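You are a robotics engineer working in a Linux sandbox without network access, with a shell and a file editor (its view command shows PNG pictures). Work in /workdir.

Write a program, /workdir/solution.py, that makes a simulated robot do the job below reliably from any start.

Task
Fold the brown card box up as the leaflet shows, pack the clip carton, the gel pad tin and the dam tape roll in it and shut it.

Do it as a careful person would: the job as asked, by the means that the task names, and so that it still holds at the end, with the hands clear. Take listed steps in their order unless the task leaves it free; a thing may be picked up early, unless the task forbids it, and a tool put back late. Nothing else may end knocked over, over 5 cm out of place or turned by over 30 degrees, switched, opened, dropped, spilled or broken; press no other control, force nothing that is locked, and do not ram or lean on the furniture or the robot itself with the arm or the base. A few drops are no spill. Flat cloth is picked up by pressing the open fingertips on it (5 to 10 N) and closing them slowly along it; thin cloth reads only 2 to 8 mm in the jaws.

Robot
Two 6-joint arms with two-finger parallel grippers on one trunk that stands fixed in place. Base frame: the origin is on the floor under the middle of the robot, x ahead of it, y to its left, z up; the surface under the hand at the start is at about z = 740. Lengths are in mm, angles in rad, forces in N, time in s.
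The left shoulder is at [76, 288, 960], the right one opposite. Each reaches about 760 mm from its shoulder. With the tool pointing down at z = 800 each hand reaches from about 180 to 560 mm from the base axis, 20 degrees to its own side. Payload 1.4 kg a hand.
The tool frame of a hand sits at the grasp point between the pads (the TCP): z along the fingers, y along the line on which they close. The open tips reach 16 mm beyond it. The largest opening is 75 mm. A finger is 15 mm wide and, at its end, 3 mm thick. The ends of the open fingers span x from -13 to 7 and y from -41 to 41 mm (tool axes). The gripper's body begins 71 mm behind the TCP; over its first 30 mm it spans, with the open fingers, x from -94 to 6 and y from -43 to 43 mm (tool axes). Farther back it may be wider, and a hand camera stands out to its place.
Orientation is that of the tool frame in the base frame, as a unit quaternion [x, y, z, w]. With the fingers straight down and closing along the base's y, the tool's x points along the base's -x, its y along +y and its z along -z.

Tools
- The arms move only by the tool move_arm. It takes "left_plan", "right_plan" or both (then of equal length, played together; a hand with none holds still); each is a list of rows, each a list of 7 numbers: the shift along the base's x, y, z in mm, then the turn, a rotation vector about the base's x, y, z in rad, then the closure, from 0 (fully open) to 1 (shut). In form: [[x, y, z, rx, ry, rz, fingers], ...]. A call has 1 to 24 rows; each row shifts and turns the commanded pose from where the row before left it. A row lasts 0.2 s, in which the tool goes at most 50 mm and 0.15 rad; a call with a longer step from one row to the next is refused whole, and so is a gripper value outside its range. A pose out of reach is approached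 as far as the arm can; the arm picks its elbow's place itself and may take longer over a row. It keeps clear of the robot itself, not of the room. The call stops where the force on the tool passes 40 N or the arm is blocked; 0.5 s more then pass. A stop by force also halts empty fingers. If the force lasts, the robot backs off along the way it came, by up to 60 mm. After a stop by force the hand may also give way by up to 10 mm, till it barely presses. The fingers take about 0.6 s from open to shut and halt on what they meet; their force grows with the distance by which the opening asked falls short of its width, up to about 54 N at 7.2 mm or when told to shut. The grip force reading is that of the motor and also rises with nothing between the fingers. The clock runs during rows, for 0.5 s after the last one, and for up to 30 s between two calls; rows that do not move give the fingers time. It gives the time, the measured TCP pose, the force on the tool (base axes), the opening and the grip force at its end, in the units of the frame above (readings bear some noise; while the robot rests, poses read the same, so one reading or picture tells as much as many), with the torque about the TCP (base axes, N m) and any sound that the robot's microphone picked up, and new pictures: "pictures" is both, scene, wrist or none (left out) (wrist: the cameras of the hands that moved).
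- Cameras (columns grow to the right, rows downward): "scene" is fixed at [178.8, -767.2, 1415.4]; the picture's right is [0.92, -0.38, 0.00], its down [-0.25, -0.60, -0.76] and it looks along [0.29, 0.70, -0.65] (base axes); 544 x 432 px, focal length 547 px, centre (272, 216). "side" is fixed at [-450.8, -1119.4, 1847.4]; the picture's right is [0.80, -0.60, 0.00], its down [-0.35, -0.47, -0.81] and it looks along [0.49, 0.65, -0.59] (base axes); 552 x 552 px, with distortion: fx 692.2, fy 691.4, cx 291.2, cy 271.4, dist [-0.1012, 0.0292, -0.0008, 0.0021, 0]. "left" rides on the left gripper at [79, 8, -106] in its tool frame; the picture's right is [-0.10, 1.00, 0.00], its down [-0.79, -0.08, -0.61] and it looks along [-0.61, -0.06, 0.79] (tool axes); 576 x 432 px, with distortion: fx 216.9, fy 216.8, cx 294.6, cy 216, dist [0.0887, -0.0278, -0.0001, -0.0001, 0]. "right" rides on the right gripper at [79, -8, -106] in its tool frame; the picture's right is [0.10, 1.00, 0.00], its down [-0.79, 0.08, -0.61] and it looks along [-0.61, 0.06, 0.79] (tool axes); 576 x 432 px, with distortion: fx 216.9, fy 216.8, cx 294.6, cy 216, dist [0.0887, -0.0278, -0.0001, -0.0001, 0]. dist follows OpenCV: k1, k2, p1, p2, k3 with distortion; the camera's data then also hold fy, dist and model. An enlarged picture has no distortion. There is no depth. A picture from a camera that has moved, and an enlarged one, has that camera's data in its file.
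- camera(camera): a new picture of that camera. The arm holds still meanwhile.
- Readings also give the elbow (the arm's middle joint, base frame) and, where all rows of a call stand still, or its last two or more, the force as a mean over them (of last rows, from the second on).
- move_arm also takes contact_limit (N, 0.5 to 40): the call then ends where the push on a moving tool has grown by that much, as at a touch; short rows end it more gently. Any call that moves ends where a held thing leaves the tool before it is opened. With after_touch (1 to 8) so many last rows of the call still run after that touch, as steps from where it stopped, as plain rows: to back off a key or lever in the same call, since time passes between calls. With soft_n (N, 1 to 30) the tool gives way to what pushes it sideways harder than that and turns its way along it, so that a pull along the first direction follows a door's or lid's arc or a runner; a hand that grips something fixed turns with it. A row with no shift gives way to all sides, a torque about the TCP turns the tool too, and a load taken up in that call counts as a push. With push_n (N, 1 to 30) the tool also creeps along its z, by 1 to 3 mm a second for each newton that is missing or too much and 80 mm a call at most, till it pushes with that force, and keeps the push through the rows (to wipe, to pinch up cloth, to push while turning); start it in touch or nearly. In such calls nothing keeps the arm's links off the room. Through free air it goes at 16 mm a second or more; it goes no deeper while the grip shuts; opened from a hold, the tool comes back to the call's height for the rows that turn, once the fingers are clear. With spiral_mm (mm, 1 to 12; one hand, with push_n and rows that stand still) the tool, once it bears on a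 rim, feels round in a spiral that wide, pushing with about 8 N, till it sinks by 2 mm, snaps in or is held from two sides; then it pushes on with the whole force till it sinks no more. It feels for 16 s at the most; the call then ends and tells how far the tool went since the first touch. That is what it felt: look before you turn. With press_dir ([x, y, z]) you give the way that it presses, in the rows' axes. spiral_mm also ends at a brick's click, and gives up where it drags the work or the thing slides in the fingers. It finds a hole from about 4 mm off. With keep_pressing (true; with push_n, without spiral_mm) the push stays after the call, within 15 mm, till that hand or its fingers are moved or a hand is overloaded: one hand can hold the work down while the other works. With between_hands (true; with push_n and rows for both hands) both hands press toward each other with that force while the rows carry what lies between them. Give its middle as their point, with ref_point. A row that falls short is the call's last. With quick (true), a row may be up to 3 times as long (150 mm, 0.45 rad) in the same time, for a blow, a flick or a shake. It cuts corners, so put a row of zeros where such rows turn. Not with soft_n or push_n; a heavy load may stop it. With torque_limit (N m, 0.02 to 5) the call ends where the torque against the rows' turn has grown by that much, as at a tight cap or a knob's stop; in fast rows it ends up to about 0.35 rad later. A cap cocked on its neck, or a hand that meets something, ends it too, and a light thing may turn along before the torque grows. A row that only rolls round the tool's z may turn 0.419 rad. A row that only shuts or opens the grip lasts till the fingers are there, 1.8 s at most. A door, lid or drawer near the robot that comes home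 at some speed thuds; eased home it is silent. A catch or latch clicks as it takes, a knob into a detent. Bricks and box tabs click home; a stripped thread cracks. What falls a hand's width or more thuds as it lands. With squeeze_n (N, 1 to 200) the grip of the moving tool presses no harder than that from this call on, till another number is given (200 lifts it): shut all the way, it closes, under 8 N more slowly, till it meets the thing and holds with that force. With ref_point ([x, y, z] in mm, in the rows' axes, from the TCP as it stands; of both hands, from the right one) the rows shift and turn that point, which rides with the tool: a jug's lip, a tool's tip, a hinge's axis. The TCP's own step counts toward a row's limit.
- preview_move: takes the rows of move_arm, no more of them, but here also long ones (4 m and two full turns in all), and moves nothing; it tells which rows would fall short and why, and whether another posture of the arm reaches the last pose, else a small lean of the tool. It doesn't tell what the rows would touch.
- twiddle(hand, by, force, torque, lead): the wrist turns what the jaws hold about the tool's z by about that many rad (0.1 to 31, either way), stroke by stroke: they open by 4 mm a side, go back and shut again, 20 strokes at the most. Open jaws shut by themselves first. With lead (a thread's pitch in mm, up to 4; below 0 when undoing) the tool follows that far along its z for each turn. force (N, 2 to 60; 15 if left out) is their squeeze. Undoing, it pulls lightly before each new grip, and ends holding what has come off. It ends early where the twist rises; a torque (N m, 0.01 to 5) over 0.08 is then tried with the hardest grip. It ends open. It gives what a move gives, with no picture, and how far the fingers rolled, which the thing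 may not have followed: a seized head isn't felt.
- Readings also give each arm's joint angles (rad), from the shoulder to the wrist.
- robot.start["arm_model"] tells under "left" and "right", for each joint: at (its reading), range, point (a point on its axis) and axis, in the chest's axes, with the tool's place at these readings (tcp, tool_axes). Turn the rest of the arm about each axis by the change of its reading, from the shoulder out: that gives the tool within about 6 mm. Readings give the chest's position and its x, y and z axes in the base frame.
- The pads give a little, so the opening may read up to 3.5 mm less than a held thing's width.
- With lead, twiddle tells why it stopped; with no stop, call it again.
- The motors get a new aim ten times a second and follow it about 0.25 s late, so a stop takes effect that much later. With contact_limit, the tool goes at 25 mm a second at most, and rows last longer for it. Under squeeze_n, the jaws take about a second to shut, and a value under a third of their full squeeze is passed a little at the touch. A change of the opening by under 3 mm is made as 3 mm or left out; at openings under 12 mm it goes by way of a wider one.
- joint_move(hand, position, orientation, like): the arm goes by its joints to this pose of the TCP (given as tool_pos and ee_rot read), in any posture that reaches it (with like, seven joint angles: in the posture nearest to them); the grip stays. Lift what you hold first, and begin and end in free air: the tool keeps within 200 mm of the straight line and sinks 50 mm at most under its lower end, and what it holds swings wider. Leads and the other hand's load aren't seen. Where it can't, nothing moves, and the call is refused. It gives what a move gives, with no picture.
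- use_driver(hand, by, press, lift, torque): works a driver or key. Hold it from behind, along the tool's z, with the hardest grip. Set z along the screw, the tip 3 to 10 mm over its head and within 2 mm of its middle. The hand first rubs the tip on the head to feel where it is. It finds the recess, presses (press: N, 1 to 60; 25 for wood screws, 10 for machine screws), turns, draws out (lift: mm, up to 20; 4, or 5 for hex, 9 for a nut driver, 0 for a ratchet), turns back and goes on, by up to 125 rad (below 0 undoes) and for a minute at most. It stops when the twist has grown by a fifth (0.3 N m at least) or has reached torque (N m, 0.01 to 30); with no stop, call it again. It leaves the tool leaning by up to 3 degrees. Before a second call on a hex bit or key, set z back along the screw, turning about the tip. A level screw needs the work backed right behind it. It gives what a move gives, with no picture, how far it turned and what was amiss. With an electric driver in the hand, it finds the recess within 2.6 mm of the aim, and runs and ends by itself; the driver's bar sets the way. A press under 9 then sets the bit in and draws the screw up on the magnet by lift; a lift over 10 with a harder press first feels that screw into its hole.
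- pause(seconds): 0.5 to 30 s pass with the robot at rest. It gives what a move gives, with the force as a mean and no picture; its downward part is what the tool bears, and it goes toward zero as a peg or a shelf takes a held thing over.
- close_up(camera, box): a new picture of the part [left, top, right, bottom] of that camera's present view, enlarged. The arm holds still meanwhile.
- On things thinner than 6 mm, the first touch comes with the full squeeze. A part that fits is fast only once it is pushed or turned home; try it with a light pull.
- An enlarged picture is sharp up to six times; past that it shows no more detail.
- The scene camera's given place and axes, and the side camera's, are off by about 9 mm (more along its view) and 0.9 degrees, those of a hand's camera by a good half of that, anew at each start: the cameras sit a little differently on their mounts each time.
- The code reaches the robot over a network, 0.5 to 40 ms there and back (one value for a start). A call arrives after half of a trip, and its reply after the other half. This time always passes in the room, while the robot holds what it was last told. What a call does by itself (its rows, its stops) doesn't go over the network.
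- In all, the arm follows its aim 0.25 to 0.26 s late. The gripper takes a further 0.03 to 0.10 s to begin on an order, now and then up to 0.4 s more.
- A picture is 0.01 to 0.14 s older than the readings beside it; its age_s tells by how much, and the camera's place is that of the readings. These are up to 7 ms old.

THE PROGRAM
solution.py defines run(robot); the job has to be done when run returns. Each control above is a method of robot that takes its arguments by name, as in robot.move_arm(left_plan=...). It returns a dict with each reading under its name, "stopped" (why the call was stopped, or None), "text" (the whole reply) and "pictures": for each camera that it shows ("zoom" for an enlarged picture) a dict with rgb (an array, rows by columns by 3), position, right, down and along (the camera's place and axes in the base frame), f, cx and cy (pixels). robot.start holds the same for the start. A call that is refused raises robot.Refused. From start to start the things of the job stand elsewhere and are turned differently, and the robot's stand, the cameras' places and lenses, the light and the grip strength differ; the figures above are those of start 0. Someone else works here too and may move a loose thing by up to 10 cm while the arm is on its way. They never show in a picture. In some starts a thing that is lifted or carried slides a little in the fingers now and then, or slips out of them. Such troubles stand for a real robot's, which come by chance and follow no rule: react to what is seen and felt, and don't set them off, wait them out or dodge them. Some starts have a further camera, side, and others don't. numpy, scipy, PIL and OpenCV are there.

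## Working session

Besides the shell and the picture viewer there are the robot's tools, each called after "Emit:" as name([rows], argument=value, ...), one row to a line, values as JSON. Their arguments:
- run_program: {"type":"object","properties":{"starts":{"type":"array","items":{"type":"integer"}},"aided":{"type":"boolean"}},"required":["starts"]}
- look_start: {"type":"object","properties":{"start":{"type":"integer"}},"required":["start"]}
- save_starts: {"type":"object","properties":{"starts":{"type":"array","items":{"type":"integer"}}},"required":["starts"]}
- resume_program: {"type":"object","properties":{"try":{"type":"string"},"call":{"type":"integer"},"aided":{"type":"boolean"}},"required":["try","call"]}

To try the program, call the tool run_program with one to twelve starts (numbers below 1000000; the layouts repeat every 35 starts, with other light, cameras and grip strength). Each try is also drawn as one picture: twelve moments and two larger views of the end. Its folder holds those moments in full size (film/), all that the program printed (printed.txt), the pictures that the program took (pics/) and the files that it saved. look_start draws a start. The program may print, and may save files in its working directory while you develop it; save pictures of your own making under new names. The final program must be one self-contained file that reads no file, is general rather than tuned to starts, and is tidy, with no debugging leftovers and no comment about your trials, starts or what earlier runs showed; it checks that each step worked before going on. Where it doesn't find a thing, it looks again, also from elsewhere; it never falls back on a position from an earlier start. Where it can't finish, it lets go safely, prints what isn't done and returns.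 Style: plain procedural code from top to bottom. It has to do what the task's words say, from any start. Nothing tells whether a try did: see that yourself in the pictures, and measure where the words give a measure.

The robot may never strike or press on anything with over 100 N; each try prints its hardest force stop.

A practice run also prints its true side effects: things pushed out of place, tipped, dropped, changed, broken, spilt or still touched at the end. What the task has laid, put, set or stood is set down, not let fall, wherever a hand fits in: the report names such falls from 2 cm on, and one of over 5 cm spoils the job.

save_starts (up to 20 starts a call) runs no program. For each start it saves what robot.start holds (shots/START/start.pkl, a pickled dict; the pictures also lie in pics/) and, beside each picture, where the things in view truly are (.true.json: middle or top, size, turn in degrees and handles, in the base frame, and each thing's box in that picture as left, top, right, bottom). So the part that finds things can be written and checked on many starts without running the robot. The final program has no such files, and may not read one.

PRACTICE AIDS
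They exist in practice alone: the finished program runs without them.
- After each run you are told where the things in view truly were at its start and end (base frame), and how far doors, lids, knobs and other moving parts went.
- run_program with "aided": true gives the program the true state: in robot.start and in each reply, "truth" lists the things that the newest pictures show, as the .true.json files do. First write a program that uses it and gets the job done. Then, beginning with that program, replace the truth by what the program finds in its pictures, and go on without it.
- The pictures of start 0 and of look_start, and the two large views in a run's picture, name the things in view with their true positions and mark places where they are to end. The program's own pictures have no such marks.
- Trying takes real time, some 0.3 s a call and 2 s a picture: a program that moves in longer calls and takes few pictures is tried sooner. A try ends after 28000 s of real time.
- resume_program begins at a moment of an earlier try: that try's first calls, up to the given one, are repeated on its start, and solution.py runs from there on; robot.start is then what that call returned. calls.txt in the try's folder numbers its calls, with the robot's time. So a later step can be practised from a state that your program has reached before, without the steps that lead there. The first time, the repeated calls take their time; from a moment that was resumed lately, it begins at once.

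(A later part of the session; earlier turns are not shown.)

```bash
cd /workdir && cat q6.py dev.py aid.py x.py
```

```text
# ---------------------------------------------------------------- carrying the things

SIZES = {'clip carton': (70, 45, 21), 'gel pad tin': (51, 51, 19), 'dam tape roll': (54, 54, 18)}
PACKED = {'clip carton': (46, 2), 'gel pad tin': (-8, 26), 'dam tape roll': (-45, -20)}  # places on the box's base
SQUEEZE = 14
GRASP = 20  # the TCP's height over a held thing's underside


def is_round(name):
    return SIZES[name][0] == SIZES[name][1]


def thing_points(name, spot):
    """Points round the lower and the upper rim of a thing at a spot (x, y, z of its underside, turn)."""
    length, width, height = SIZES[name]
    ring = np.array([polar(1, degrees)[::2] for degrees in range(0, 360, 15)])
    if not is_round(name):
        ring /= np.abs(ring).max(1, keepdims=True)
    ring = ring * [length / 2, width / 2]
    return np.vstack([np.c_[ring, np.full(len(ring), z)] for z in (0, height)]) @ about(UP, spot[3]).T + spot[:3]


def obstacles(name):
    """Points on the raised parts of the box and on the other things."""
    points = outline_points(S['box'])
    return np.vstack([points[points[:, 2] > TABLE + 8]] + [thing_points(n, spot) for n, spot in S['things'].items() if n != name])


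def holds_at(hand, name, spot, lean, opening, points):
    """The turns of the hand that can hold a thing at a spot, each with a mark for its reach and its room. A spot's turn may be left open."""
    p, options = spot[:3] + GRASP * UP, []
    for turn in np.arange(-180, 180, 15) if is_round(name) or np.isnan(spot[3]) else spot[3] + vec(0, 180):
        R = about(UP, turn) @ tool(0, *lean)
        reach = min(ease(hand, p + lift * UP, R) for lift in (0, 75))
        if reach > 0.2:
            options.append((min(reach, clearance(p, R, opening, points) / 6), turn, R))
    return options


def route(hand, name, first, last):
    """Way points for a held thing between two poses of the TCP, as low over the table as the box and the other things allow."""
    points, options = obstacles(name), []
    far = points[:, 0].max() + 70
    for corners in ([], [(far, first[0][1]), (far, last[0][1])]):
        corners = np.array([first[0][:2], *corners, last[0][:2]])
        lengths = np.r_[0, np.cumsum(np.linalg.norm(np.diff(corners, axis=0), axis=1) + 1e-6)]
        parts, poses = np.linspace(0, 1, int(lengths[-1] / 30) + 6), []
        for part, (_, turned) in zip(parts, between(hand, *[(p + R @ TIP, R) for p, R in (first, last)], parts)):
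            R = about(UP, heading(turned[:, 1]) - heading(first[1][:, 1])) @ first[1]
            p = vec(*(np.interp(part * lengths[-1], lengths, corners[:, i]) for i in (0, 1)), TABLE + GRASP + 18)
            under = points[np.linalg.norm(points[:, :2] - p[:2], axis=1) < SIZES[name][0] / 2 + 25, 2]
            p[2] = max(p[2], under.max(initial=0) + GRASP + 14)
            while clearance(p, R, SIZES[name][1], points) < 12:
                p[2] += 8
            poses.append((p, R))
        heights = [p[2] for p, _ in poses]
        poses = [(vec(*p[:2], max(heights[max(i - 1, 0):i + 2])), R) for i, (p, R) in enumerate(poses)]
        if all(ease(hand, *pose) > 0.1 for pose in poses):
            options.append((max(heights) + lengths[-1] / 20, [way(*pose) for pose in poses]))
    return min(options, key=lambda option: option[0], default=(0, None))[1]


def plan_carry(name, goal):
    """The hand that suits best, and its axes at the start and at the goal. None where there is no way."""
    spot, points, options = S['things'][name], obstacles(name), []
    for lean in [(out, across) for across in (0, -8, 8, -16, 16) for out in (0, 15, -15, 30, -30, -42)]:
        for hand in HANDS:
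            firsts = holds_at(hand, name, spot, lean, SIZES[name][1] + 16, points)
            lasts = holds_at(hand, name, goal, lean, SIZES[name][1] + 5, points) if firsts else []
            options += [(min(a[0], b[0]) - abs(lean[0]) / 100 - abs(lean[1]) / 30 - abs(wrap(a[1] - b[1])) / 600, hand, a[2], b[2]) for a in firsts for b in lasts]
        if options and max(option[0] for option in options) > 0.75:
            break
    for score, hand, first, last in sorted(options, key=lambda option: -option[0])[:40:2]:
        if score > -0.6 and route(hand, name, (spot[:3] + GRASP * UP, first), (goal[:3] + GRASP * UP, last)):
            return hand, first, last


def carry(name, goal):
    """Pick a thing up and set it down at a spot."""
    width = SIZES[name][1]
    for _ in range(4):
        spot, plan = S['things'][name], plan_carry(name, goal)
        if plan is None:
            raise Trouble(f'no hand can carry the {name}')
        hand, first, last = plan
        travel({OTHER[hand]: parked(OTHER[hand]), hand: way(spot[:3] + (GRASP + 75) * UP, first, 0, at=np.zeros(3))}, hold=3)
        match, S['things'][name] = spot_thing(name, in_base(hand_view(hand, S['robot'].camera(camera=hand)['pictures'][hand])))
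        if match < 0.5:
            S['things'][name] = spot
            raise Trouble(f'the {name} is not where it was')
        twist = 0 if is_round(name) else wrap(2 * (S['things'][name][3] - spot[3])) / 2
        if np.linalg.norm(S['things'][name][:2] - spot[:2]) < 12 and abs(twist) < 8:
            break
    else:
        raise Trouble(f'the {name} does not stay in its place')
    p, end, first = S['things'][name][:3] + GRASP * UP, goal[:3] + GRASP * UP, about(UP, twist) @ first
    path = route(hand, name, (p, first), (end, last))
    if path is None:
        raise Trouble(f'there is no way for the {name}')
    move({hand: way(p + 30 * UP, first, closure(min(width + 18, 75)))})
    settle(hand, within=1.5)
    move({hand: way(p)}, speed=60)
    move({hand: way(grip=1)}, hold=6, squeeze_n=SQUEEZE)
    if not width - 8 < S['reply'][hand + '_width'] < width + 3:
        raise Trouble(f'the hand missed the {name}')
    move({hand: path + [way(end + 28 * UP, last)]}, speed=120)
    settle(hand)
    move({hand: [way(end), way(force=-1.5 * UP)]}, speed=40)
    S['things'][name] = vec(*goal[:3], heading(last[:, 1]) - 90)
    move({hand: [way(force=np.zeros(3)), way(grip=closure(width + 6), seconds=0.8), way(seconds=0.6), way(end + 70 * UP)]}, speed=80, squeeze_n=200)


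def in_the_way(spot, place):
    """Whether a thing at this spot would be where the box is worked on, or where it passes on its way to a place."""
    swept = np.vstack([outline_points(on_the_way(place, part))[::3] for part in np.linspace(0, 1, 12)])
    return -385 < spot[1] < 330 or np.linalg.norm(swept[:, :2] - spot[:2], axis=1).min() < 65


def set_aside(name, place):
    """Carry a thing to the nearest free spot beside the working room."""
    here = S['things'][name]
    spots = [vec(x, y, TABLE, np.nan) for x in np.arange(max(S['edge'] + 60, 300), 580, 35) for y in (-410, -450, -490, 350, 400, 450, 490)]
    spots = [spot for spot in spots if not in_the_way(spot, place)
             and all(np.linalg.norm(spot[:2] - other[:2]) > 100 for n, other in S['things'].items() if n != name)]
    for spot in sorted(spots, key=lambda spot: np.linalg.norm(spot[:2] - here[:2]) + abs(spot[0] - 420))[:8]:
        if plan_carry(name, spot):
            return carry(name, spot)
    raise Trouble(f'there is no free spot for the {name}')


def packed_spot(name):
    box = S['box']
    return vec(*(box['p'] + box['R'] @ [*PACKED[name], 1.5]), heading(box['R'][:, 1]))


def is_packed(name, spare):
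    """Whether a thing lies in the box, clear of where the wings and the flap go in, give or take `spare`."""
    points = (thing_points(name, S['things'][name]) - S['box']['p']) @ S['box']['R']
    return np.abs(points[:, 0]).max() < 80 + spare and -57 - spare < points[:, 1].min() and points[:, 1].max() < 66 + spare


# ---------------------------------------------------------------- the job

def safely(step, *arguments):
    """Do a step, and draw back if it goes wrong. Tells whether it ran to its end."""
    try:
        step(*arguments)
    except (Trouble, S['robot'].Refused) as trouble:
        print(f'Drawing back: {trouble}')
        back_off()
        return False
    return True


def attempt(step, *arguments):
    """Try a step, then look at the box."""
    safely(step, *arguments)
    if not safely(observe, step, arguments[0]):
        observe(step, arguments[0])


def clear_table(place):
    find_things(*SIZES)
    for name in SIZES:
        for _ in range(5):
            if not in_the_way(S['things'][name], place):
                break
            safely(set_aside, name, place)
            S['cams'] = look_from(POSTS[0])
            find_things(*SIZES)
        else:
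            raise Trouble(f'the {name} is in the way')
    observe(set_aside, None)


def bring_box(place, reach=18, turn=6):
    """Get the box to lie level at a place (x, y, turn)."""
    for _ in range(7):
        if lies_at(place, reach, turn) and angle('base') < 8:
            return
        if angle('back wall') > 20:
            attempt(shift_by_front, place)
        else:
            attempt(shift_by_side if max(angle('left side'), angle('right side')) > 70 else slide_blank, place)
    raise Trouble('the box could not be brought to its working place')


def fold(step, name, least, place):
    """Repeat a step, with the box at its place, until the panel is seen to stand at the least angle."""
    for _ in range(4):
        if angle(name) >= least:
            return
        if step is fold_wing:
            attempt(hold_front, place)
        else:
            bring_box(place)
        if step is not fold_wing or S['busy']:
            attempt(step, name)
    if angle(name) < least:
        raise Trouble(f'the {name} is not folded')


def places():
    x = max(365, S['edge'] + 95)
    return vec(320, 0, -90), vec(x, 0, 0), vec(max(375, S['edge'] + 60), -30, 0)


def stage_start():
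    calibrate()
    clear_table(places()[0])
    bring_box(places()[0], 12, 5)
    recheck_calibration()


def stage_sides():
    for name in ('left side', 'right side'):
        fold(pry_up, name, 11, places()[0])
        fold(push_over, name, 76, places()[0])


def stage_ears():
    for name in ('left back ear', 'right back ear', 'left front ear', 'right front ear'):
        fold(fold_ear, name, 84, vec(358, 0, 0))


def stage_front():
    fold(pry_up, 'inner wall', 11, places()[1])
    for _ in range(3):
        fold(roll_front, 'front wall', 80, places()[1])
        bring_box(places()[1])
        attempt(press_tabs, 'wall top')
        if S['locked']:
            return
    raise Trouble('the tabs of the front wall have not clicked')


def stage_back():
    fold(raise_back, 'back wall', 25, places()[1])
    fold(fold_wing, 'left lid wing', 82, vec(440, -150, 5))
    fold(fold_wing, 'right lid wing', 82, vec(400, -120, 20))
    attempt(shift_by_front, places()[2])
    fold(fold_flap, 'lid flap', 55, places()[2])


def stage_pack():
    for name in SIZES:
        for tries in range(6):
            bring_box(places()[2])
            find_things(name)
            if is_packed(name, 6 * max(tries - 1, 0)):
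                break
            attempt(carry, name, packed_spot(name))
        else:
            raise Trouble(f'the {name} is not packed')


def stage_shut():
    fold(shut_lid, 'lid', 86, places()[2])
    travel({h: parked(h) for h in HANDS})

# ================= development aids
import pickle, os, time, sys
np.set_printoptions(precision=1, suppress=True, linewidth=200)
DEV = dict(calls=0, truth={}, log=[], obs=0, verbose=False)
LOG = open('log.txt', 'a') if 'runs' in os.getcwd() else sys.stdout
say = print
def print(*a, **k): say(*a, **k, file=LOG, flush=True)
class Spy:
    def __init__(s, robot): s.r = robot; s.start = robot.start; s.Refused = robot.Refused; note(robot.start)
    def __getattr__(s, name):
        def call(**kw):
            r = getattr(s.r, name)(**kw); DEV['calls'] += 1; note(r)
            if r.get('stopped') or 'short by' in r['text']: print('   STOP', DEV['calls'], where(), r['stopped'], [l[:200] for l in r['text'].split('\n') if 'short by' in l])
            for l in r['text'].split('\n'):
                if 'heard' in l or 'click' in l: print('   SOUND', DEV['calls'], where(), l[:120])
            return r
        return call
def where():
    f = sys._getframe(1)
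    while f and f.f_code.co_name in ('call', 'move', 'travel', 'where', 'settle', 'mv', 'look'): f = f.f_back
    return f'{f.f_code.co_name}:{f.f_lineno}'
def note(r):
    for t in r.get('truth', []) or []: DEV['truth'][t['name'].replace('brown card box', '').strip() or 'base'] = dict(t, call=DEV['calls'])
def save(name):
    pickle.dump(({k: v for k, v in S.items() if k != 'robot'}, DEV), open(f'ck_{name}.pkl', 'wb')); print('CHECKPOINT', name, 'call', DEV['calls'], 't', S['reply']['clock'], 'real', round(time.time() - T0))
def load(robot, path):
    s, d = pickle.load(open(path, 'rb')); S.clear(); S.update(s); DEV.update(d); S['robot'] = Spy(robot)
T0 = time.time()
short = lambda n: ''.join(w[0] for w in n.split()) if n != 'lid' else n
def truth(tag='', cam='scene'):
    if cam: S['robot'].camera(camera=cam)
    T = DEV['truth']; seen = DEV.setdefault('seen', {}); b = T['base']
    print('  T', DEV['calls'], tag, b['centre'], b['yaw'], b['tilt'], ' '.join(f"{short(k)}={t['now']}" for k, t in sorted(T.items()) if 'now' in t and abs(t['now'] - seen.get(k, 0)) > 1))
    seen.update({k: t['now'] for k, t in T.items() if 'now' in t and abs(t['now'] - seen.get(k, 0)) > 1})
def true_box():
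    T = DEV['truth']; tilted = T['base']['tilt'] > 4; P, Q = ([], []) if tilted else ([(0, 0)], [T['base']['centre'][:2]])
    for n in ('back wall',) if tilted else ('left side', 'right side', 'front wall', 'back wall'):
        if n in T and (tilted or T[n]['call'] == T['base']['call']): P.append(PANELS[n][1]); Q.append(T[n]['pivot'][:2])
    P = np.array(P, float); Q = np.array(Q, float)
    x = least_squares(lambda v: np.r_[((P @ about(UP, v[2])[:2, :2].T) + v[:2] - Q).ravel(), v[2] - T['base']['yaw']], [*Q[0], T['base']['yaw']]).x
    b = flat_box(*x)
    for n, i in INDEX.items():
        if n in T and 'now' in T[n]: b['angles'][i] = T[n]['now']
    if tilted: b['angles'][0] = T['base']['tilt']
    return b
def true_thing(n):
    t = DEV['truth'][n]; return vec(*t['centre'][:2], t['centre'][2] - SIZES[n][2] / 2, t.get('yaw', 0))
def record(kind, **data):
    DEV['obs'] += 1
    pickle.dump(dict(data, kind=kind, true=true_box() if has_truth() else None, off=DEV.get('off'), things={n: true_thing(n) for n in SIZES if n in DEV['truth']}, step=DEV.get('step'), truth=DEV['truth'],
                     S={k: v for k, v in S.items() if k in ('box', 'things', 'cal', 'scene', 'edge', 'busy', 'locked')}, joints={h: read_joints(h) for h in HANDS}), open(f"obs_{DEV['obs']:03d}.pkl", 'wb'))
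def zoom(P, rad, name='scene'):
    return enlarged(camera_of(S['lens']['scene']), np.asarray(P) + rad * np.vstack([np.eye(3), -np.eye(3)]))
def W(*v): b = S['box']; return b['p'] + b['R'] @ (vec(*v) - [0, 0, 1.5])
def hgap(): return round(float(gap_between(*[balls(*true_pose(h)) for h in HANDS])))
_move = move
def move(ways, **kw):
    if DEV['verbose'] and 'pictures' not in kw and sys._getframe(1).f_code.co_name in DEV['verbose']:
        _move(ways, pictures=DEV.get('pics', 'wrist'), **kw); r = S['reply']; A = S.get('axes', np.eye(3))
        print('    ', where(), *[f"| {h[0]} at {local_place(h)} err {(place_of(h, S['arm'][h]['at']) - S['arm'][h]['p'] - S['arm'][h]['R'] @ S['arm'][h]['at']) @ A} w {r[h + '_width']}" for h in ways], 'F', S['arm'][list(ways)[0]]['force'] @ A, 'gap', hgap(), end=''); truth(cam=None)
    else: _move(ways, **kw)
    if kw.get('squeeze_n') == SQUEEZE: print('   grasp', [(S['reply'][h + '_width'], S['reply'][h + '_grasp_force']) for h in ways])
_safely = safely
def safely(step, *a):
    if step is not observe: DEV['step'] = f"{step.__name__} {a[0]}"; save_quiet()
    return _safely(step, *a)
def save_quiet():
    pickle.dump(({k: v for k, v in S.items() if k != 'robot'}, DEV), open(f"ck_{DEV['calls']}.pkl", 'wb')); print('>', DEV['calls'], DEV['step'], 't', round(S['reply']['clock']))
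STAGES = ['start', 'sides', 'ears', 'front', 'back', 'pack', 'shut']
def stages(first='start', last='shut'):
    for n in STAGES[STAGES.index(first):STAGES.index(last) + 1]:
        globals()['stage_' + n](); save(n)
def start(robot):
    begin(Spy(robot))
# ---- compare vision with the truth
def has_truth(): return 'base' in DEV['truth']
def set_off():
    if has_truth(): DEV['off'] = S['box']['p'] - true_box()['p']; print('off', DEV['off'], round(wrap(heading(S['box']['R'][:, 0]) - heading(true_box()['R'][:, 0])), 2), end=' ')
    print('scene', S['scene'][:3], np.degrees(S['scene'][3:]), 'views', len(S['views']))
_calibrate, _recheck, _fit_box, _find_things, _spot_thing = calibrate, recheck_calibration, fit_box, find_things, spot_thing
def calibrate(): _calibrate(); set_off(); print('edge', S['edge'], 'box', S['spots'])
def recheck_calibration(): _recheck(); set_off()
def fit_box(cams, expected, step, name):
    b, share = _fit_box(cams, expected, step, name); record('box', cams=cams, expected=expected, fitted=b, share=share, stepname=step.__name__, name=name)
    old = DEV.get('angles', np.zeros(15)); DEV['angles'] = b['angles']
    line = f"  seen #{DEV['obs']} {share:.2f} {b['p'][0]:.0f} {b['p'][1]:.0f} {heading(b['R'][:, 0]):.1f} " + ' '.join(f"{short(n)}={b['angles'][i]:.0f}" for n, i in INDEX.items() if abs(b['angles'][i] - old[i]) > 2)
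    if has_truth():
        t = true_box(); d = b['p'] - t['p'] - DEV['off']; e = b['angles'] - t['angles']
        line += f" | err {d[0]:.1f} {d[1]:.1f} {wrap(heading(b['R'][:, 0]) - heading(t['R'][:, 0])):.1f} " + ' '.join(f"{short(n)}:{b['angles'][i]:.0f}({t['angles'][i]:.0f})" for n, i in INDEX.items() if abs(e[i]) > 4 and (i not in (2, 3) or b['angles'][1] < 80))
    print(line); return b, share
def thing_line(n, spot):
    if not has_truth() or n not in DEV['truth']: return f'{n.split()[-1]} {spot}'
    d = spot - true_thing(n) - [*DEV['off'], 0]
    return f"{n.split()[-1]} {spot} err {d[0]:.0f} {d[1]:.0f} {0 if is_round(n) else wrap(2 * d[3]) / 2:.0f}" + (f" TILT {DEV['truth'][n]['tilt']}" if DEV['truth'][n].get('tilt', 0) > 4 else '')
def find_things(*names):
    c = DEV['calls']
    try: _find_things(*names)
    finally: record('things', cams=S['cams'])
    print(f"  found #{DEV['obs']} +{DEV['calls'] - c}", '; '.join(thing_line(n, S['things'][n]) for n in names))
def spot_thing(name, cam):
    m, spot = _spot_thing(name, cam)
    if sys._getframe(1).f_code.co_name == 'carry': record('thing', cams=[cam], name=name); print(f"  hover #{DEV['obs']} {m:.2f}", thing_line(name, spot))
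    return m, spot
def run(robot):
    load(robot,'/workdir/runs/073_start12/ck_107.pkl'); DEV['verbose']=['push_over','fold_ear','roll_front']
    try: stages('sides','front')
    except (Trouble, robot.Refused) as e: print('GAVE UP', e); say('GAVE UP', e)
```

```bash
cd /workdir && cat q4.py q7.py q8.py
```

```text
# ---------------------------------------------------------------- looking

POSTS = (280, 380, 900), (400, 280, 950), (370, 130, 950), (380, 490, 950)  # for the left fingertips; the right ones stand opposite


def looking(hand):
    """The way point from which a hand's camera looks down aslant at the box, from the hand's own side."""
    s, middle = SIDE[hand], outline_points(S['box']).mean(0)
    return way([np.clip(middle[0] - 40, 330, 420), np.clip(middle[1], -80, 80) + 250 * s, 900], tool(80 * s, -10, 57 * s), 0, np.zeros(3), TIP)


def enlarged(cam, points):
    """A close-up of the part of the scene camera's view that holds these points."""
    pixels = project(cam, points)
    low, high = np.clip(pixels.min(0) - 12, 0, cam['size']), np.clip(pixels.max(0) + 12, 0, cam['size'])
    half = cam['size'] * np.clip(((high - low) / cam['size']).max(), 0.18, 1) / 2
    middle = np.clip((low + high) / 2, half, cam['size'] - half)
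    return S['robot'].close_up(camera='scene', box=[int(v) for v in (*(middle - half), *(middle + half))])['pictures']['zoom']


def scene_camera(picture):
    return nudged(camera_of(picture), S['scene'])


def learn_scene():
    """Find by how much the scene camera is off, from the flat blank's outline in its latest picture."""
    given, cam = (read(S['reply']['pictures']['scene']) for read in (camera_of, scene_camera))
    cam = align(align_roughly(cam, S['box'], 2.5), S['box'], (6, 4, 3, 2, 2))[0]
    close = camera_of(enlarged(cam, outline_points(S['box'])))
    cam = align(dict(close, position=cam['position'], axes=cam['axes']), S['box'], (6, 4, 3, 3))[0]
    S['scene'] = np.r_[cam['position'] - given['position'], rotvec(cam['axes'] @ given['axes'].T)]


def look(ways, pictures):
    """Take the hands to their way points. Gives the cameras with their pictures, the scene's first."""
    travel(ways, hold=3, pictures=pictures)
    pictures = S['reply']['pictures']
    return [scene_camera(pictures[n]) if n == 'scene' else in_base(hand_view(n, pictures[n])) for n in ('scene', *HANDS) if n in pictures]


def look_from(post):
    return look({h: way(np.multiply(post, [1, SIDE[h], 1]), DOWN, 0, np.zeros(3), TIP) for h in HANDS}, 'both')


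def find_blank():
    """Find the flat blank from afar, from one post after the other until it shows."""
    for post in POSTS:
        S['cams'] = look_from(post)
        for cam in S['cams']:
            box, match = search_box(cam, flat_box(400, 0, 0))
            if match > 0.65:
                return box
    raise Trouble('the flat box is not to be seen')


def calibrate():
    """Learn from the flat blank where the fingers and all cameras truly are. It has to lie still meanwhile."""
    box = find_blank()
    for _ in range(3):
        S.update(box=box, views=[], spots=[vec(*box['p'][:2], heading(box['R'][:, 0]))])
        good = dict.fromkeys(HANDS, 0)
        for h in HANDS:
            for p, R in viewing_poses(h, 10):
                travel({h: way(p, R, at=TIP)}, hold=3, pictures='wrist')
                good[h] += learn_from(h, S['reply']['pictures'][h], 10 if good[h] < 2 else 4)
                if good[h] == 6:
                    break
            travel({h: parked(h)})
        before, box = box, find_blank()
        if min(good.values()) >= 3 and np.linalg.norm(outline_points(box) - outline_points(before), axis=1).max() < 25:
            learn_scene()
            S['cams'][0] = scene_camera(S['reply']['pictures']['scene'])
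            S['edge'] = table_edge(S['cams'])
            return
    raise Trouble('the hands could not be calibrated on the flat box')


def recheck_calibration():
    """Improve the calibration from the poses in which the hands will look, with the flat blank at its working place."""
    S['spots'].append(vec(*S['box']['p'][:2], heading(S['box']['R'][:, 0])))
    travel({h: looking(h) for h in HANDS}, hold=3, pictures='both')
    pictures = S['reply']['pictures']
    for h in HANDS:
        learn_from(h, pictures[h], 3)
    for h in HANDS:
        for p, R in viewing_poses(h, 2):
            travel({OTHER[h]: parked(OTHER[h]), h: way(p, R, 0, at=TIP)}, hold=3)
            learn_from(h, S['robot'].camera(camera=h)['pictures'][h], 3)
    travel({h: parked(h) for h in HANDS}, pictures='scene')
    learn_scene()


def table_edge(cams):
    """The x of the table's front edge: the line across along which darker ground gives way to the table's own shade."""
    step, middle, votes = 4, np.s_[:, 65:285], 0
    for cam in cams:
        light, seen = (part[middle] for part in top_view(cam, np.log(cam['rgb'].mean(2, dtype=np.float32) + 5), TABLE, step))
        bare = seen & (cv2.erode(top_view(cam, card_mask(cam['rgb']), TABLE, step)[0][middle] * -1, np.ones((3, 3))) > 0.9)
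        table = bare & (np.abs(light - np.median(light[85:140][bare[85:140]])) < 0.25)
        votes += ((light[3:93] - light[:90] > 0.12) & table[3:93] & table[9:99] & ~table[:90] & seen[:90]).sum(1)
    return (np.convolve(votes, np.ones(3), 'same').argmax() + 2) * step


# ---------------------------------------------------------------- seeing the box

def label_map():
    x, y = np.meshgrid(np.arange(-150, 151), np.arange(-190, 301), indexing='ij')
    return sum((i + 1) * within(panel[3], x + 0.01, y + 0.01) for i, panel in enumerate(PANELS.values())) - 1


LABELS = label_map()


def card_along(frames, eye, points):
    """For each panel, how far behind each point the line of sight meets it (infinite where it doesn't)."""
    turns, shifts = frames
    start, rays = np.einsum('pji,pj->pi', turns, eye - shifts)[:, None], (points - eye) @ turns
    share = -start[..., 2] / (rays[..., 2] + 1e-9)
    x, y = (np.clip(start[..., i] + share * rays[..., i] + low + 0.5, 0, LABELS.shape[i] - 1).astype(int) for i, low in enumerate((150, 190)))
    hit = (LABELS[x, y] == np.arange(len(turns))[:, None]) & (share > 0)
    return np.where(hit, (share - 1) * np.linalg.norm(points - eye, axis=1), np.inf)


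def prepared(cam):
    """A camera with the images that the box is fitted to."""
    rgb = cam['rgb'].astype(np.float32)
    scale = np.mean(cam['focal']) / np.linalg.norm(S['box']['p'] - cam['position'])
    robot = cv2.morphologyEx(np.uint8((rgb.max(2) < 70) & (brownness(cam['rgb']) < 0.2)), cv2.MORPH_OPEN, np.ones((5, 5)))
    return dict(cam, scale=scale, mask=card_mask(cam['rgb']), free=1 - cv2.dilate(robot, np.ones((5, 5))),
                card=cv2.GaussianBlur(rgb[..., 0] - rgb[..., 2], (0, 0), 0.7) / 14,
                shade=cv2.GaussianBlur(np.log(rgb[..., 0] + 10), (0, 0), max(0.7, scale)) / 0.12)


def contours(cam, frames):
    """The edge points that a camera sees: their panels, flat places, pixels and outward normals, and which have no card behind."""
    turns, shifts = (part[EDGE_PANEL] for part in frames)
    points, out = shifts + np.einsum('nij,nj->ni', turns[..., :2], EDGE_PLACE), np.einsum('nij,nj->ni', turns[..., :2], EDGE_OUT)
    along = np.cross(turns[..., 2], out)
    aside = np.cross(along, points - cam['position'])
    aside *= (np.sign((aside * out).sum(1)) / np.linalg.norm(aside, axis=1))[:, None]
    face = HALF * np.sign((aside * turns[..., 2]).sum(1))
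    points = points + face[:, None] * turns[..., 2]
    before, behind = (card_along(frames, cam['position'], points + step * aside) for step in (-0.5, 3))
    before[EDGE_PANEL, np.arange(len(points))] = np.inf
    pixels, behind = project(cam, points), behind.min(0)
    seen = (before.min(0) > -3) & (behind > 8) & in_picture(cam, pixels)
    seen[seen] = pick(cam['free'], pixels[seen], 0) > 0
    tangent, outward = (project(cam, (points + step)[seen]) - pixels[seen] for step in (along, aside))
    normal = tangent[:, ::-1] * [-1, 1]
    normal *= (np.sign((normal * outward).sum(1)) / (np.linalg.norm(normal, axis=1) + 1e-9))[:, None]
    return EDGE_PANEL[seen], np.c_[EDGE_PLACE, face][seen], pixels[seen], normal, np.isinf(behind[seen])


def edge_strength(cam, pixels, normal, outline, offsets):
    """How much the picture looks like a card's edge at offsets along the normals; about 1 for a faint one."""
    line = pixels[:, None] + normal[:, None] * offsets[:, None]
    step = normal[:, None] * max(1, 1.2 * cam['scale'])
    card, shade = (pick(cam[key], line - step) - pick(cam[key], line + step) for key in ('card', 'shade'))
    return np.where(outline[:, None], card, np.abs(shade))


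def likeness(cams, box):
    """How well a state of the box agrees with the pictures, by the area that it covers and by its edges."""
    frames, points, total = panel_frames(box), outline_points(box), 0
    for cam in cams:
        pixels, shape = project(cam, points), np.zeros(cam['mask'].shape, np.uint8)
        for i in range(len(PANELS)):
            cv2.fillPoly(shape, [np.int32((pixels[:OUTLINES][EDGE_PANEL[:OUTLINES] == i] - 0.5) * 16)], 1, shift=4)
        strength = edge_strength(cam, *contours(cam, frames)[2:], cam['scale'] * vec(-1.5, 0, 1.5)).max(1)
        total += cv2.sumElems(cam['mask'] * shape)[0] / cam['scale'] ** 2 / 40 + (np.clip(strength, 0, 1.5) - 0.7).sum()
    return total


def refine(cams, box, loose, reaches):
    """Fit the box's place and its loose angles to the edges near its own. Gives it, and the share of its outline that the pictures bear out.

    Each picture may also shift a little, as its camera is not known exactly."""
    def state(v):
        angles = box['angles'].copy()
        angles[index] = v[3:3 + len(index)]
        return dict(flat_box(*v[:3]), angles=angles)

    def misfits(v):
        turns, shifts = panel_frames(state(v))
        return np.concatenate([(((project(cam, shifts[panel] + np.einsum('nij,nj->ni', turns[panel], place)) - found) / cam['scale'] + slip) * normal).sum(1)
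                               for (cam, panel, place, found, normal), slip in zip(matches, v[3 + len(index):].reshape(-1, 2))] + [(v - prior) / spread])

    index = [INDEX[name] for name in loose]
    values = prior = np.r_[box['p'][:2], heading(box['R'][:, 0]), box['angles'][index], np.zeros(2 * len(cams))]
    spread = np.r_[50, 50, 20, list(loose.values()), np.full(2 * len(cams), SLIP)]
    for reach in reaches:
        matches, outlines, count = [], [], 0
        for cam, slip in zip(cams, values[3 + len(index):].reshape(-1, 2)):
            panel, place, pixels, normal, outline = contours(cam, panel_frames(state(values)))
            pixels = pixels + slip * cam['scale']
            offsets = np.arange(-reach * cam['scale'] - 1, reach * cam['scale'] + 1.1, 0.5)
            strength = edge_strength(cam, pixels, normal, outline, offsets)
            k = np.clip((strength * np.exp(-0.5 * (offsets / reach / cam['scale']) ** 2)).argmax(1), 1, len(offsets) - 2)
            a, b, c = (strength[np.arange(len(k)), k + i] for i in (-1, 0, 1))
            found = pixels + normal * (offsets[k] + np.clip(0.25 * (a - c) / np.minimum(a - 2 * b + c, -1e-6), -0.5, 0.5))[:, None]
            ok = (b > 0.6) & (outline | (reach < 7))
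            matches.append((cam, panel[ok], place[ok], found[ok], normal[ok]))
            outlines.append(outline[ok])
            count += outline.sum()
        outline, errors = np.concatenate(outlines), misfits(values)
        slopes = np.column_stack([misfits(values + step) - errors for step in np.eye(len(values)) / 100]) * 100
        change = np.zeros(len(values))
        for _ in range(5):
            left = (errors + slopes @ change)[:len(outline)]
            weights = np.r_[np.where(outline, 0.5, INNER) / np.hypot(1, left / (reach / 4)), np.ones(len(values))]
            change = -np.linalg.lstsq(slopes * weights[:, None], errors * weights, rcond=None)[0]
        values = values + change
    return state(values), (outline & (np.abs(left) < 1.8)).sum() / (count + 20)


def outcomes(box, step, name):
    """The states that a step may have left, and how freely (degrees) each angle may differ from them."""
    if step in (roll_front, press_tabs) and not S['locked']:
        rolls = [(wall, top, inner) for wall in (0, 15, 33, 50, 70) for top, inner in ((0, 0), (0, 16), (15, 45), (33, 72), (52, 62))]
        return ([changed(box, front_wall=a, wall_top=b, inner_wall=c) for a, b, c in rolls + [(90, 82, 98)]],
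                {'front wall': 5, 'wall top': 0.3, 'inner wall': 0.5, 'left side': 1, 'right side': 1})
    if step is shut_lid:
        return ([changed(box, back_wall=wall, lid=lid) for wall in (40, 55, 72, 88) for lid in (0, 18, 36, 54, 72, 90)],
                {'back wall': 3, 'lid': 5, 'lid flap': 1})
    if step is raise_back:
        return [changed(box, back_wall=wall, base=tilt) for wall in range(0, 60, 10) for tilt in (0, wall)], {'back wall': 5}
    if step in (pry_up, push_over, fold_ear, fold_wing, fold_flap):
        parent = PANELS[name][0]
        return [changed(box, **{name: degrees}) for degrees in range(0, 115, 8)], {name: 5} | ({parent: 1.5} if step is fold_ear else {})
    return [], {}


def swaying(box):
    """The angles that change unasked once the lid is raised: it sways, and the tray may rock onto the back wall."""
    return {name: 3 for name in ('base', 'back wall') if box['angles'][INDEX[name]] > 20}


def fit_box(cams, expected, step, name):
    """The state of the box that the pictures show, starting from the expected one, and the share of its outline that they bear out."""
    cams = [prepared(cam) for cam in cams]
    box = max(expected, refine(cams, expected, swaying(expected), (16, 10, 6, 4))[0], key=lambda guess: likeness(cams, guess))
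    guesses, loose = outcomes(box, step, name)
    if swaying(box):
        guesses += [changed(box, base=tilt) for tilt in (0, box['angles'][INDEX['back wall']])]
    guesses = [box] + sorted(guesses, key=lambda guess: -likeness(cams, guess))[:2]
    fits = [refine(cams, guess, swaying(guess) | loose, (8, 5, 3, 3)) for guess in guesses]
    return max(fits, key=lambda fit: likeness(cams, fit[0]))


def observe(step, name):
    """Look at the box after a step. Where it isn't as expected, search the table for it, also from elsewhere."""
    for post in POSTS[:3]:
        hands = look({h: looking(h) for h in HANDS if h not in S['busy']}, 'wrist')
        S['cams'] = [scene_camera(enlarged(scene_camera(S['lens']['scene']), outline_points(S['box']))), *hands]
        box, share = fit_box(S['cams'], S['box'], step, name)
        if share > 0.45:
            S['box'] = box
            return
        if S['busy']:
            back_off()
        S['box'] = search_box(look_from(post)[0], box)[0]
    raise Trouble('the box is not to be made out')


HALF = 1.3
SLIP = 0.3
INNER = 0.25
OUTLINES = np.flatnonzero(EDGE_PANEL == len(PANELS) - 1).max() + 1


# ---------------------------------------------------------------- seeing the things

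def thing_mask(name, rgb):
    """1 where a picture has the thing's colour: the carton is yellow, or pale where it glares, the tin blue, the tape black."""
    smooth = cv2.GaussianBlur(rgb.astype(np.float32), (0, 0), 0.6)
    (red, green, blue), top = np.moveaxis(smooth, 2, 0), smooth.max(2)
    if name == 'clip carton':
        yellow = np.uint8(np.minimum(red, green) - blue - 1.2 * np.abs(red - green) > 0.17 * (top + 15))
        gain = smooth / np.median(smooth[top > np.percentile(top, 40)], 0)
        glare = (green > 235) | (gain[..., 1] > 1.1) & (gain[..., 0] - gain[..., 2] > 0.12) & (green > 0.83 * red)
        return np.float32(cv2.morphologyEx(yellow | glare & cv2.dilate(yellow, np.ones((61, 61))), cv2.MORPH_CLOSE, np.ones((3, 3))))
    if name == 'gel pad tin':
        return np.float32(blue - red > 0.28 * (top + 15))
    return np.float32((top < 0.5 * np.percentile(top, 70)) & (np.abs(brownness(rgb)) < 0.25))


def search_thing(name, cam, mask):
    """The best match (up to 1) for a thing on the table in one picture, and its spot."""
    (length, width, height), step, half = SIZES[name], 2, 26
    image, seen = top_view(cam, mask, TABLE + height * (1 if name == 'dam tape roll' else 0.5), step)
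    image, best = np.pad(image * seen, half), (-1, None)
    x, y = np.meshgrid(*[np.arange(-half, half + 1) * step] * 2, indexing='ij')
    for turn in [0] if is_round(name) else range(0, 180, 15):
        u, v = about(UP, -turn)[:2, :2] @ [x.ravel(), y.ravel()]
        beyond = (np.hypot(u, v) - width / 2 if is_round(name) else np.maximum(np.abs(u) - length / 2, np.abs(v) - width / 2)).reshape(x.shape)
        parts = [(beyond < -2, 1), ((beyond > 5) & (beyond < 14), -1)]
        if name == 'dam tape roll':
            parts = [((beyond < -2) & (beyond > -11), 1), ((beyond > 4) & (beyond < 14), -0.8), ((beyond < -13) & (beyond > -18), -0.6)]
        score = cv2.matchTemplate(image, np.float32(sum(weight * part / part.sum() for part, weight in parts)), cv2.TM_CCORR)
        score[:int(S['edge'] / step)], score[350:], score[:, :65], score[:, -65:] = -1, -1, -1, -1
        i, j = np.unravel_index(score.argmax(), score.shape)
        best = max(best, (score[i, j], vec(i * step, j * step - 700, TABLE, turn)), key=lambda option: option[0])
    return best


def fit_thing(name, cam, mask, spot):
    """Shift and turn a thing until its outline in the picture holds as much of its colour as can be. Gives that share, and its spot."""
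    def outline(spot):
        hull = cv2.convexHull(np.int32((project(cam, thing_points(name, spot)) - low) * 64 - 8))
        return cv2.fillConvexPoly(np.zeros(patch.shape, np.uint8), hull, 1, shift=4)

    pixels = project(cam, thing_points(name, spot))
    low, high = (np.int32(np.clip(corner, 0, cam['size'])) for corner in (pixels.min(0) - 30, pixels.max(0) + 30))
    patch = cv2.resize(mask[low[1]:high[1], low[0]:high[0]], None, fx=4, fy=4)
    for size in (4, 4, 2, 2, 1, 1, 0.5):
        for step in [[1, 0, 0, 0], [0, 1, 0, 0]] + [[0, 0, 0, 2]] * (not is_round(name)):
            spot = max((spot + np.multiply(step, size * k) for k in (0, -1, 1)), key=lambda spot: ((patch - 0.5) * outline(spot)).sum())
    return (patch * outline(spot)).sum() / max(outline(spot).sum(), 1) * in_picture(cam, pixels, 0).mean(), spot


def spot_thing(name, cam):
    """How surely (up to 1) a picture shows a thing, and its spot. A view from above counts for more than one from the side."""
    mask = thing_mask(name, cam['rgb'])
    match, spot = search_thing(name, cam, mask)
    if match < 0.3:
        return 0, spot
    spot[2] += 3 * within(PANELS['base'][3], *((spot[:3] - S['box']['p']) @ S['box']['R'])[:2])
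    share, spot = fit_thing(name, cam, mask, spot)
    return min(match + 0.15, share + (0.15 if name == 'dam tape roll' else 0)) - 0.3 * (1 - unit(cam['position'] - spot[:3])[2]), spot


def find_things(*names):
    """Find things in the latest pictures. For those that don't show well, look again from one post after the other."""
    best = dict.fromkeys(names, (0, None))
    for post in (None, *POSTS):
        if post:
            S['cams'] = look_from(post)
        for name in names:
            if best[name][0] < SURE:
                best[name] = max(best[name], *(spot_thing(name, cam) for cam in S['cams']), key=lambda option: option[0])
        if all(match >= SURE for match, _ in best.values()):
            break
    for name, (match, spot) in best.items():
        if match < 0.5:
            raise Trouble(f'the {name} is not to be seen')
        S['things'][name] = spot


SURE = 0.72
```

```bash
cd /workdir && ls runs | tail -20; grep -n -A45 "pry_up inner wall" runs/074_start12/log.txt | cut -c1-230 | head -70; cat start0/*.json 2>/dev/null | head -5; ls runs/074_start12 runs/074_start12/pics | head -80
```

```text
060_start12
061_start12
062_start12
063_start12
063_start4
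064_start12
064_start8
065_start12
066_start12
067_start12
068_start12
069_start12
070_start12
071_start12
072_start12
073_start1
073_start12
073_start4
073_start8
074_start12
47:> 236 pry_up inner wall t 680
48-  seen #20 0.77 364 1 -0.8 iw=11 | err 0.9 0.8 -0.3 
49:> 247 pry_up inner wall t 712
50-  seen #21 0.76 363 2 -0.5 iw=26 | err 1.1 0.8 -0.2 
51-> 259 roll_front front wall t 743
52-     roll_front:1225 | l at [-94.8 -88.4  25.6] err [-1.8  1.7 -0.2] w 1.9 F [  0.   0. -14.] gap 205  T 267  [359.0, 0.0, 741.0] 0.0 0 iw=27.7 ls=82.0 rfe=85.1 rs=86.4
53-     roll_front:1226 | r at [18.6  1.3 60.5] err [-0.4  1.3  4.5] w 0.0 F [-2. -0.  0.] gap 113  T 268  [361.0, 1.0, 741.0] 1.0 0 fw=68.3 iw=36.0 rfe=86.7 wt=6.2
54-     roll_front:1227 | l at [-94.4 -83.5  26. ] err [-1.4  2.7  0. ] w 1.9 F [  0.   0. -14.] gap 104  T 269  [361.0, 1.0, 741.0] 1.0 0 ls=90.8
55-     roll_front:1228 | r at [-3.7 -1.2 61.9] err [-3.7 -1.2  6.9] w 0.0 F [-3.5  0.   0. ] gap 85  T 270  [361.0, 2.0, 741.0] 1.0 0 fw=90.5 iw=32.7 rfe=90.1 wt=4.9
56-     roll_front:1230 | r at [-13.   -0.9  68.8] err [ 1.  -0.9  0.8] w 25.9 F [-2.5  0.  -2.5] gap 81  T 271  [361.0, 2.0, 741.0] 1.0 0 iw=44.8 wt=9.4
57-     roll_front:1233 | r at [-19.2  -0.9  61.4] err [ 1.8 -0.9 -1.6] w 32.1 F [-2.  -0.  -4.5] gap 79  T 272  [361.0, 2.0, 741.0] 1.0 0 iw=61.0 wt=15.4
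58-     roll_front:1233 | r at [-23.8  -0.7  58.4] err [ 1.2 -0.7 -0.6] w 35.1 F [-2. -0. -4.] gap 77  T 273  [361.0, 2.0, 741.0] 1.0 0 iw=68.1
59-     roll_front:1238 | r at [-16.    0.2  57.2] err [-1.3  0.2  2.2] w 35.1 F [ 1.   0.  -3.8] gap 78  T 274  [361.0, 2.0, 741.0] 1.0 0 fw=83.6 iw=78.3 rfe=88.7
60-     roll_front:1238 | r at [-13.8   0.2  46. ] err [ 2.   0.2 -2. ] w 35.1 F [ 1.   0.  -4.5] gap 61  T 275  [361.0, 2.0, 741.0] 1.0 0 fw=81.7 iw=103.1
61-     roll_front:1238 | r at [-17.9  -0.   39.9] err [-1.2 -0.   0.9] w 32.1 F [ 0.5  0.  -3.9] gap 37  T 276  [361.0, 2.0, 741.0] 1.0 0 fw=88.5 iw=110.3
62-     roll_front:1238 | r at [-20.7   0.5  27.2] err [ 1.3  0.5 -0.8] w 27.0 F [-1.  -0.  -4.2] gap 19  T 277  [361.0, 2.0, 741.0] 1.0 0 fw=90.5 iw=127.2 rfe=90.0 wt=14.1
63-   STOP 278 roll_front:1238 stopped in row 5 (right hand): the held thing left the tool; the commanded pose is now the measured one []
64-   STOP 279 roll_front:1238 stopped in row 5 (right hand): the held thing left the tool; the commanded pose is now the measured one []
65-     roll_front:1238 | r at [-18.4  -0.5  20.2] err [ 2.6 -0.5  4.2] w 24.6 F [-2.  -0.  -3.9] gap 19  T 280  [361.0, 2.0, 741.0] 1.0 0 wt=22.3
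66-   STOP 281 roll_front:1238 stopped in row 4 (right hand): the held thing left the tool; the commanded pose is now the measured one []
67-     roll_front:1238 | r at [-14.4  -1.   12.1] err [ 4.6 -1.   3.1] w 20.8 F [-2.5  0.  -5.2] gap 20  T 282  [361.0, 2.0, 741.0] 1.0 0 iw=125.7 wt=36.1
68-     roll_front:1240 | r at [-2.  -0.3 11.2] err [ 5.  -0.3  2.2] w 8.1 F [-2. -0. -1.] gap 27  T 283  [361.0, 2.0, 742.0] 1.0 0 iw=122.8 rs=87.6 wt=56.4
69-     roll_front:1241 | r at [-2.1 -0.3 11.2] err [ 4.9 -0.3  2.2] w 8.9 F [-2. -0. -1.] gap 27  T 284  [361.0, 2.0, 741.0] 1.0 0 iw=120.4 wt=58.8
70-     roll_front:1242 | r at [ 3.6  0.4 10.2] err [1.7 0.7 1.9] w 8.9 F [  0.   0. -12.] gap 30  T 285  [361.0, 2.0, 741.0] 1.0 0 wt=60.0
71-     roll_front:1243 | r at [-0.6  1.7  7.5] err [-2.5  1.9 -0.8] w 19.2 F [ 0.  0. -3.] gap 30  T 286  [361.0, 2.0, 741.0] 1.0 0 iw=116.1 wt=50.2
72-  seen #22 0.82 365 2 0.3 fw=50 wt=33 iw=72 rs=88 rfe=90 lfe=90 | err 1.9 0.4 -0.1 rfe:90(85)
73-> 291 roll_front front wall t 810
74-     roll_front:1225 | l at [-91.7 -88.6  26.6] err [1.3 1.5 0.9] w 1.9 F [  0.   0. -14.] gap 202  T 299  [362.0, 0.0, 742.0] 0.0 0 fw=52.2 iw=75.0 llw=1.3 ls=81.7 rfe=85.3 rs=86.5 wt=32.5
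75-     roll_front:1226 | r at [11.9 -2.8 59.4] err [-7.1 -2.8  3.4] w 0.0 F [-2.  0.  0.] gap 104  T 300  [362.0, 0.0, 741.0] 0.0 0 
76-     roll_front:1227 | l at [-92.4 -84.3  26.5] err [0.6 1.9 0.5] w 1.9 F [  0.   0. -14.] gap 97  T 301  [362.0, 0.0, 741.0] 0.0 0 ls=90.0
77-     roll_front:1228 | r at [-11.9  -2.3  62.6] err [-11.9  -2.3   7.6] w 0.0 F [-3.5 -0.   0. ] gap 78  T 302  [362.0, 0.0, 741.0] 0.0 0 fw=55.0
78-     roll_front:1230 | r at [-23.   -1.   70.9] err [-9.  -1.   2.9] w 25.4 F [-2.5 -0.  -2.5] gap 72  T 303  [362.0, 0.0, 741.0] 0.0 0 fw=52.9 iw=86.2 rfe=89.7 rs=89.0 wt=35.0
79-     roll_front:1233 | r at [-30.2  -0.2  69.6] err [-9.2 -0.2  6.6] w 32.1 F [-2.   0.  -4.5] gap 69  T 304  [362.0, 0.0, 741.0] 0.0 0 rs=90.4
80-     roll_front:1233 | r at [-34.7  -0.5  67.6] err [-9.7 -0.5  8.6] w 34.6 F [-2.   0.  -6.5] gap 67  T 305  [362.0, 0.0, 741.0] 0.0 0 
81-     roll_front:1238 | r at [-43.5   0.2  70.6] err [-17.8   0.2  15.6] w 45.6 F [ 1. -0. -8.] gap 60  T 306  [362.0, 0.0, 741.0] 0.0 0 iw=87.3
82-     roll_front:1238 | r at [-46.1   0.3  64.3] err [-19.4   0.3  16.3] w 45.6 F [ 1. -0. -8.] gap 43  T 307  [362.0, 0.0, 741.0] 0.0 0 lfe=89.5 rfe=88.1
83-     roll_front:1238 | r at [-44.9   0.5  55.4] err [-17.2   0.5  16.4] w 42.4 F [ 0.5 -0.  -8. ] gap 21  T 308  [362.0, 0.0, 741.0] 0.0 0 
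84-     roll_front:1238 | r at [-34.4  -0.4  49.8] err [-12.4  -0.4  21.8] w 29.2 F [-1.  0. -8.] gap 11  T 309  [362.0, 0.0, 741.0] 0.0 0 lfe=93.4 rfe=91.4
85-     roll_front:1238 | r at [-31.9  -0.8  48.5] err [-10.9  -0.8  32.5] w 26.2 F [-2.  0. -8.] gap 10  T 310  [362.0, 0.0, 741.0] 0.0 0 fw=54.5 iw=89.2 lfe=97.6 rfe=95.3 wt=33.2
86-     roll_front:1238 | r at [-28.4  -0.6  47.3] err [-9.4 -0.6 38.3] w 20.5 F [-2.5 -0.  -8. ] gap 10  T 311  [363.0, 0.0, 741.0] 0.0 0 fw=56.3 iw=90.7 lfe=106.5 rfe=103.9 wt=31.6
87-     roll_front:1240 | r at [-13.9   0.6  47.9] err [-6.9  0.6 38.9] w 0.0 F [-2.  0. -1.] gap 19  T 312  [363.0, 0.0, 741.0] 0.0 0 fw=58.1 lfe=115.5 rfe=112.2
88-     roll_front:1241 | r at [-14.3   0.6  47.8] err [-7.3  0.6 38.8] w 0.0 F [-2.  0. -1.] gap 19  T 313  [363.0, 0.0, 741.0] 0.0 0 
89-     roll_front:1242 | r at [-10.7   0.6  49.1] err [-0.4 -0.   4.5] w 0.0 F [  0.   0. -12.] gap 15  T 314  [363.0, 0.0, 741.0] 0.0 0 rfe=109.8
90-     roll_front:1243 | r at [-15.8   1.7  50.6] err [-5.5  1.1  6. ] w 20.2 F [ 0.  0. -3.] gap 11  T 315  [363.0, 0.0, 741.0] 0.0 0 fw=54.7 lfe=90.7 rfe=89.9
91-  seen #23 0.81 366 1 0.4  | err 1.9 0.6 -0.0 rfe:90(85)
92-> 320 roll_front front wall t 871
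93-     roll_front:1225 | l at [-91.6 -87.5  27.6] err [1.4 2.6 1.8] w 1.9 F [  0.   0. -14.] gap 200  T 328  [364.0, 0.0, 742.0] 0.0 0 fw=51.6 iw=75.0 ls=81.4 rfe=85.2 rs=86.4
94-     roll_front:1226 | r at [11.6 -1.8 59.4] err [-7.4 -1.8  3.4] w 0.0 F [-2.  0.  0.] gap 105  T 329  [364.0, 0.0, 741.0] 0.0 0 
runs/074_start12:
calls.txt
ck_107.pkl
ck_125.pkl
ck_136.pkl
ck_154.pkl
ck_161.pkl
ck_176.pkl
ck_195.pkl
ck_210.pkl
ck_228.pkl
ck_236.pkl
ck_247.pkl
ck_259.pkl
ck_291.pkl
ck_320.pkl
ck_349.pkl
ck_ears.pkl
ck_sides.pkl
film
film.png
log.txt
obs_011.pkl
obs_012.pkl
obs_013.pkl
obs_014.pkl
obs_015.pkl
obs_016.pkl
obs_017.pkl
obs_018.pkl
obs_019.pkl
obs_020.pkl
obs_021.pkl
obs_022.pkl
obs_023.pkl
obs_024.pkl
obs_025.pkl
pics
printed.txt
solution.py

runs/074_start12/pics:
139_zoom.json
139_zoom.png
144_left.json
144_left.png
146_left.json
146_left.png
147_left.json
147_left.png
148_left.json
148_left.png
149_left.json
149_left.png
150_left.json
150_left.png
151_left.json
151_left.png
152_left.json
152_left.png
154_left.json
154_left.png
158_left.json
158_left.png
158_right.json
158_right.png
159_zoom.json
159_zoom.png
171_left.json
171_left.png
171_right.json
171_right.png
172_zoom.json
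172_zoom.png
178_right.json
178_right.png
179_right.json
179_right.png
180_right.json
180_right.png
```

```bash
cd /workdir && for d in runs/0[4-7]*; do n=$(grep -c "roll_front:" $d/log.txt 2>/dev/null); [ "$n" != "0" ] && [ -n "$n" ] && echo $d $n; done; ls start0/pics; cat start0/pics/000_scene.json | head -c 600
```

```text
runs/064_start12 1
runs/065_start12 6
runs/066_start12 4
runs/067_start12 11
runs/068_start12 13
runs/069_start12 17
runs/070_start12 17
runs/072_start12 2
runs/073_start12 2
runs/073_start4 2
runs/073_start8 2
runs/074_start12 71
000_left.json
000_left.png
000_right.json
000_right.png
000_scene.json
000_scene.png
000_side.json
000_side.png
{"position": [178.8, -767.2, 1415.4], "right": [0.9238, -0.3828, 0.0], "down": [-0.2481, -0.5987, -0.7615], "along": [0.2915, 0.7035, -0.6481], "f": 546.7, "cx": 272.0, "cy": 216.0, "age_s": 0.132}
```

```bash
cd /workdir && ls runs/074_start12/pics | grep -E "^2(6|7|8)" | grep png | tr '\n' ' '; cat sheet.py
```

```text
266_right.png 268_right.png 273_left.png 273_right.png 274_zoom.png 282_left.png 282_right.png 283_zoom.png import sys,glob,cv2,numpy as np,os
def last():
    return sorted(glob.glob('/workdir/runs/*'),key=os.path.getmtime)[-1]
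a=sys.argv[1:]
d=last() if not a or a[0]=='-' else glob.glob(f'/workdir/runs/{a[0]}_*')[0]
fs=[f for f in sorted(glob.glob(d+'/pics/*.png')) if not os.path.basename(f).startswith('000')]
sel=a[1] if len(a)>1 else ':'
fs=eval('fs['+sel+']') if ':' in sel else [fs[int(i)] for i in sel.split(',')]
cols=int(a[2]) if len(a)>2 else 3; sc=float(a[3]) if len(a)>3 else 1
ims=[]
for f in fs:
    im=cv2.imread(f); im=cv2.resize(im,(int(544*sc),int(432*sc)),interpolation=cv2.INTER_AREA); im=(255*(im/255.)**0.8).astype(np.uint8)
    cv2.putText(im,os.path.basename(f)[:-4],(3,14),0,.5,(0,0,255),1); ims.append(im)
while len(ims)%cols: ims.append(np.zeros_like(ims[0]))
cv2.imwrite('/workdir/pics/s.png',np.vstack([np.hstack(ims[i:i+cols]) for i in range(0,len(ims),cols)]))
print(d,len(fs))
```

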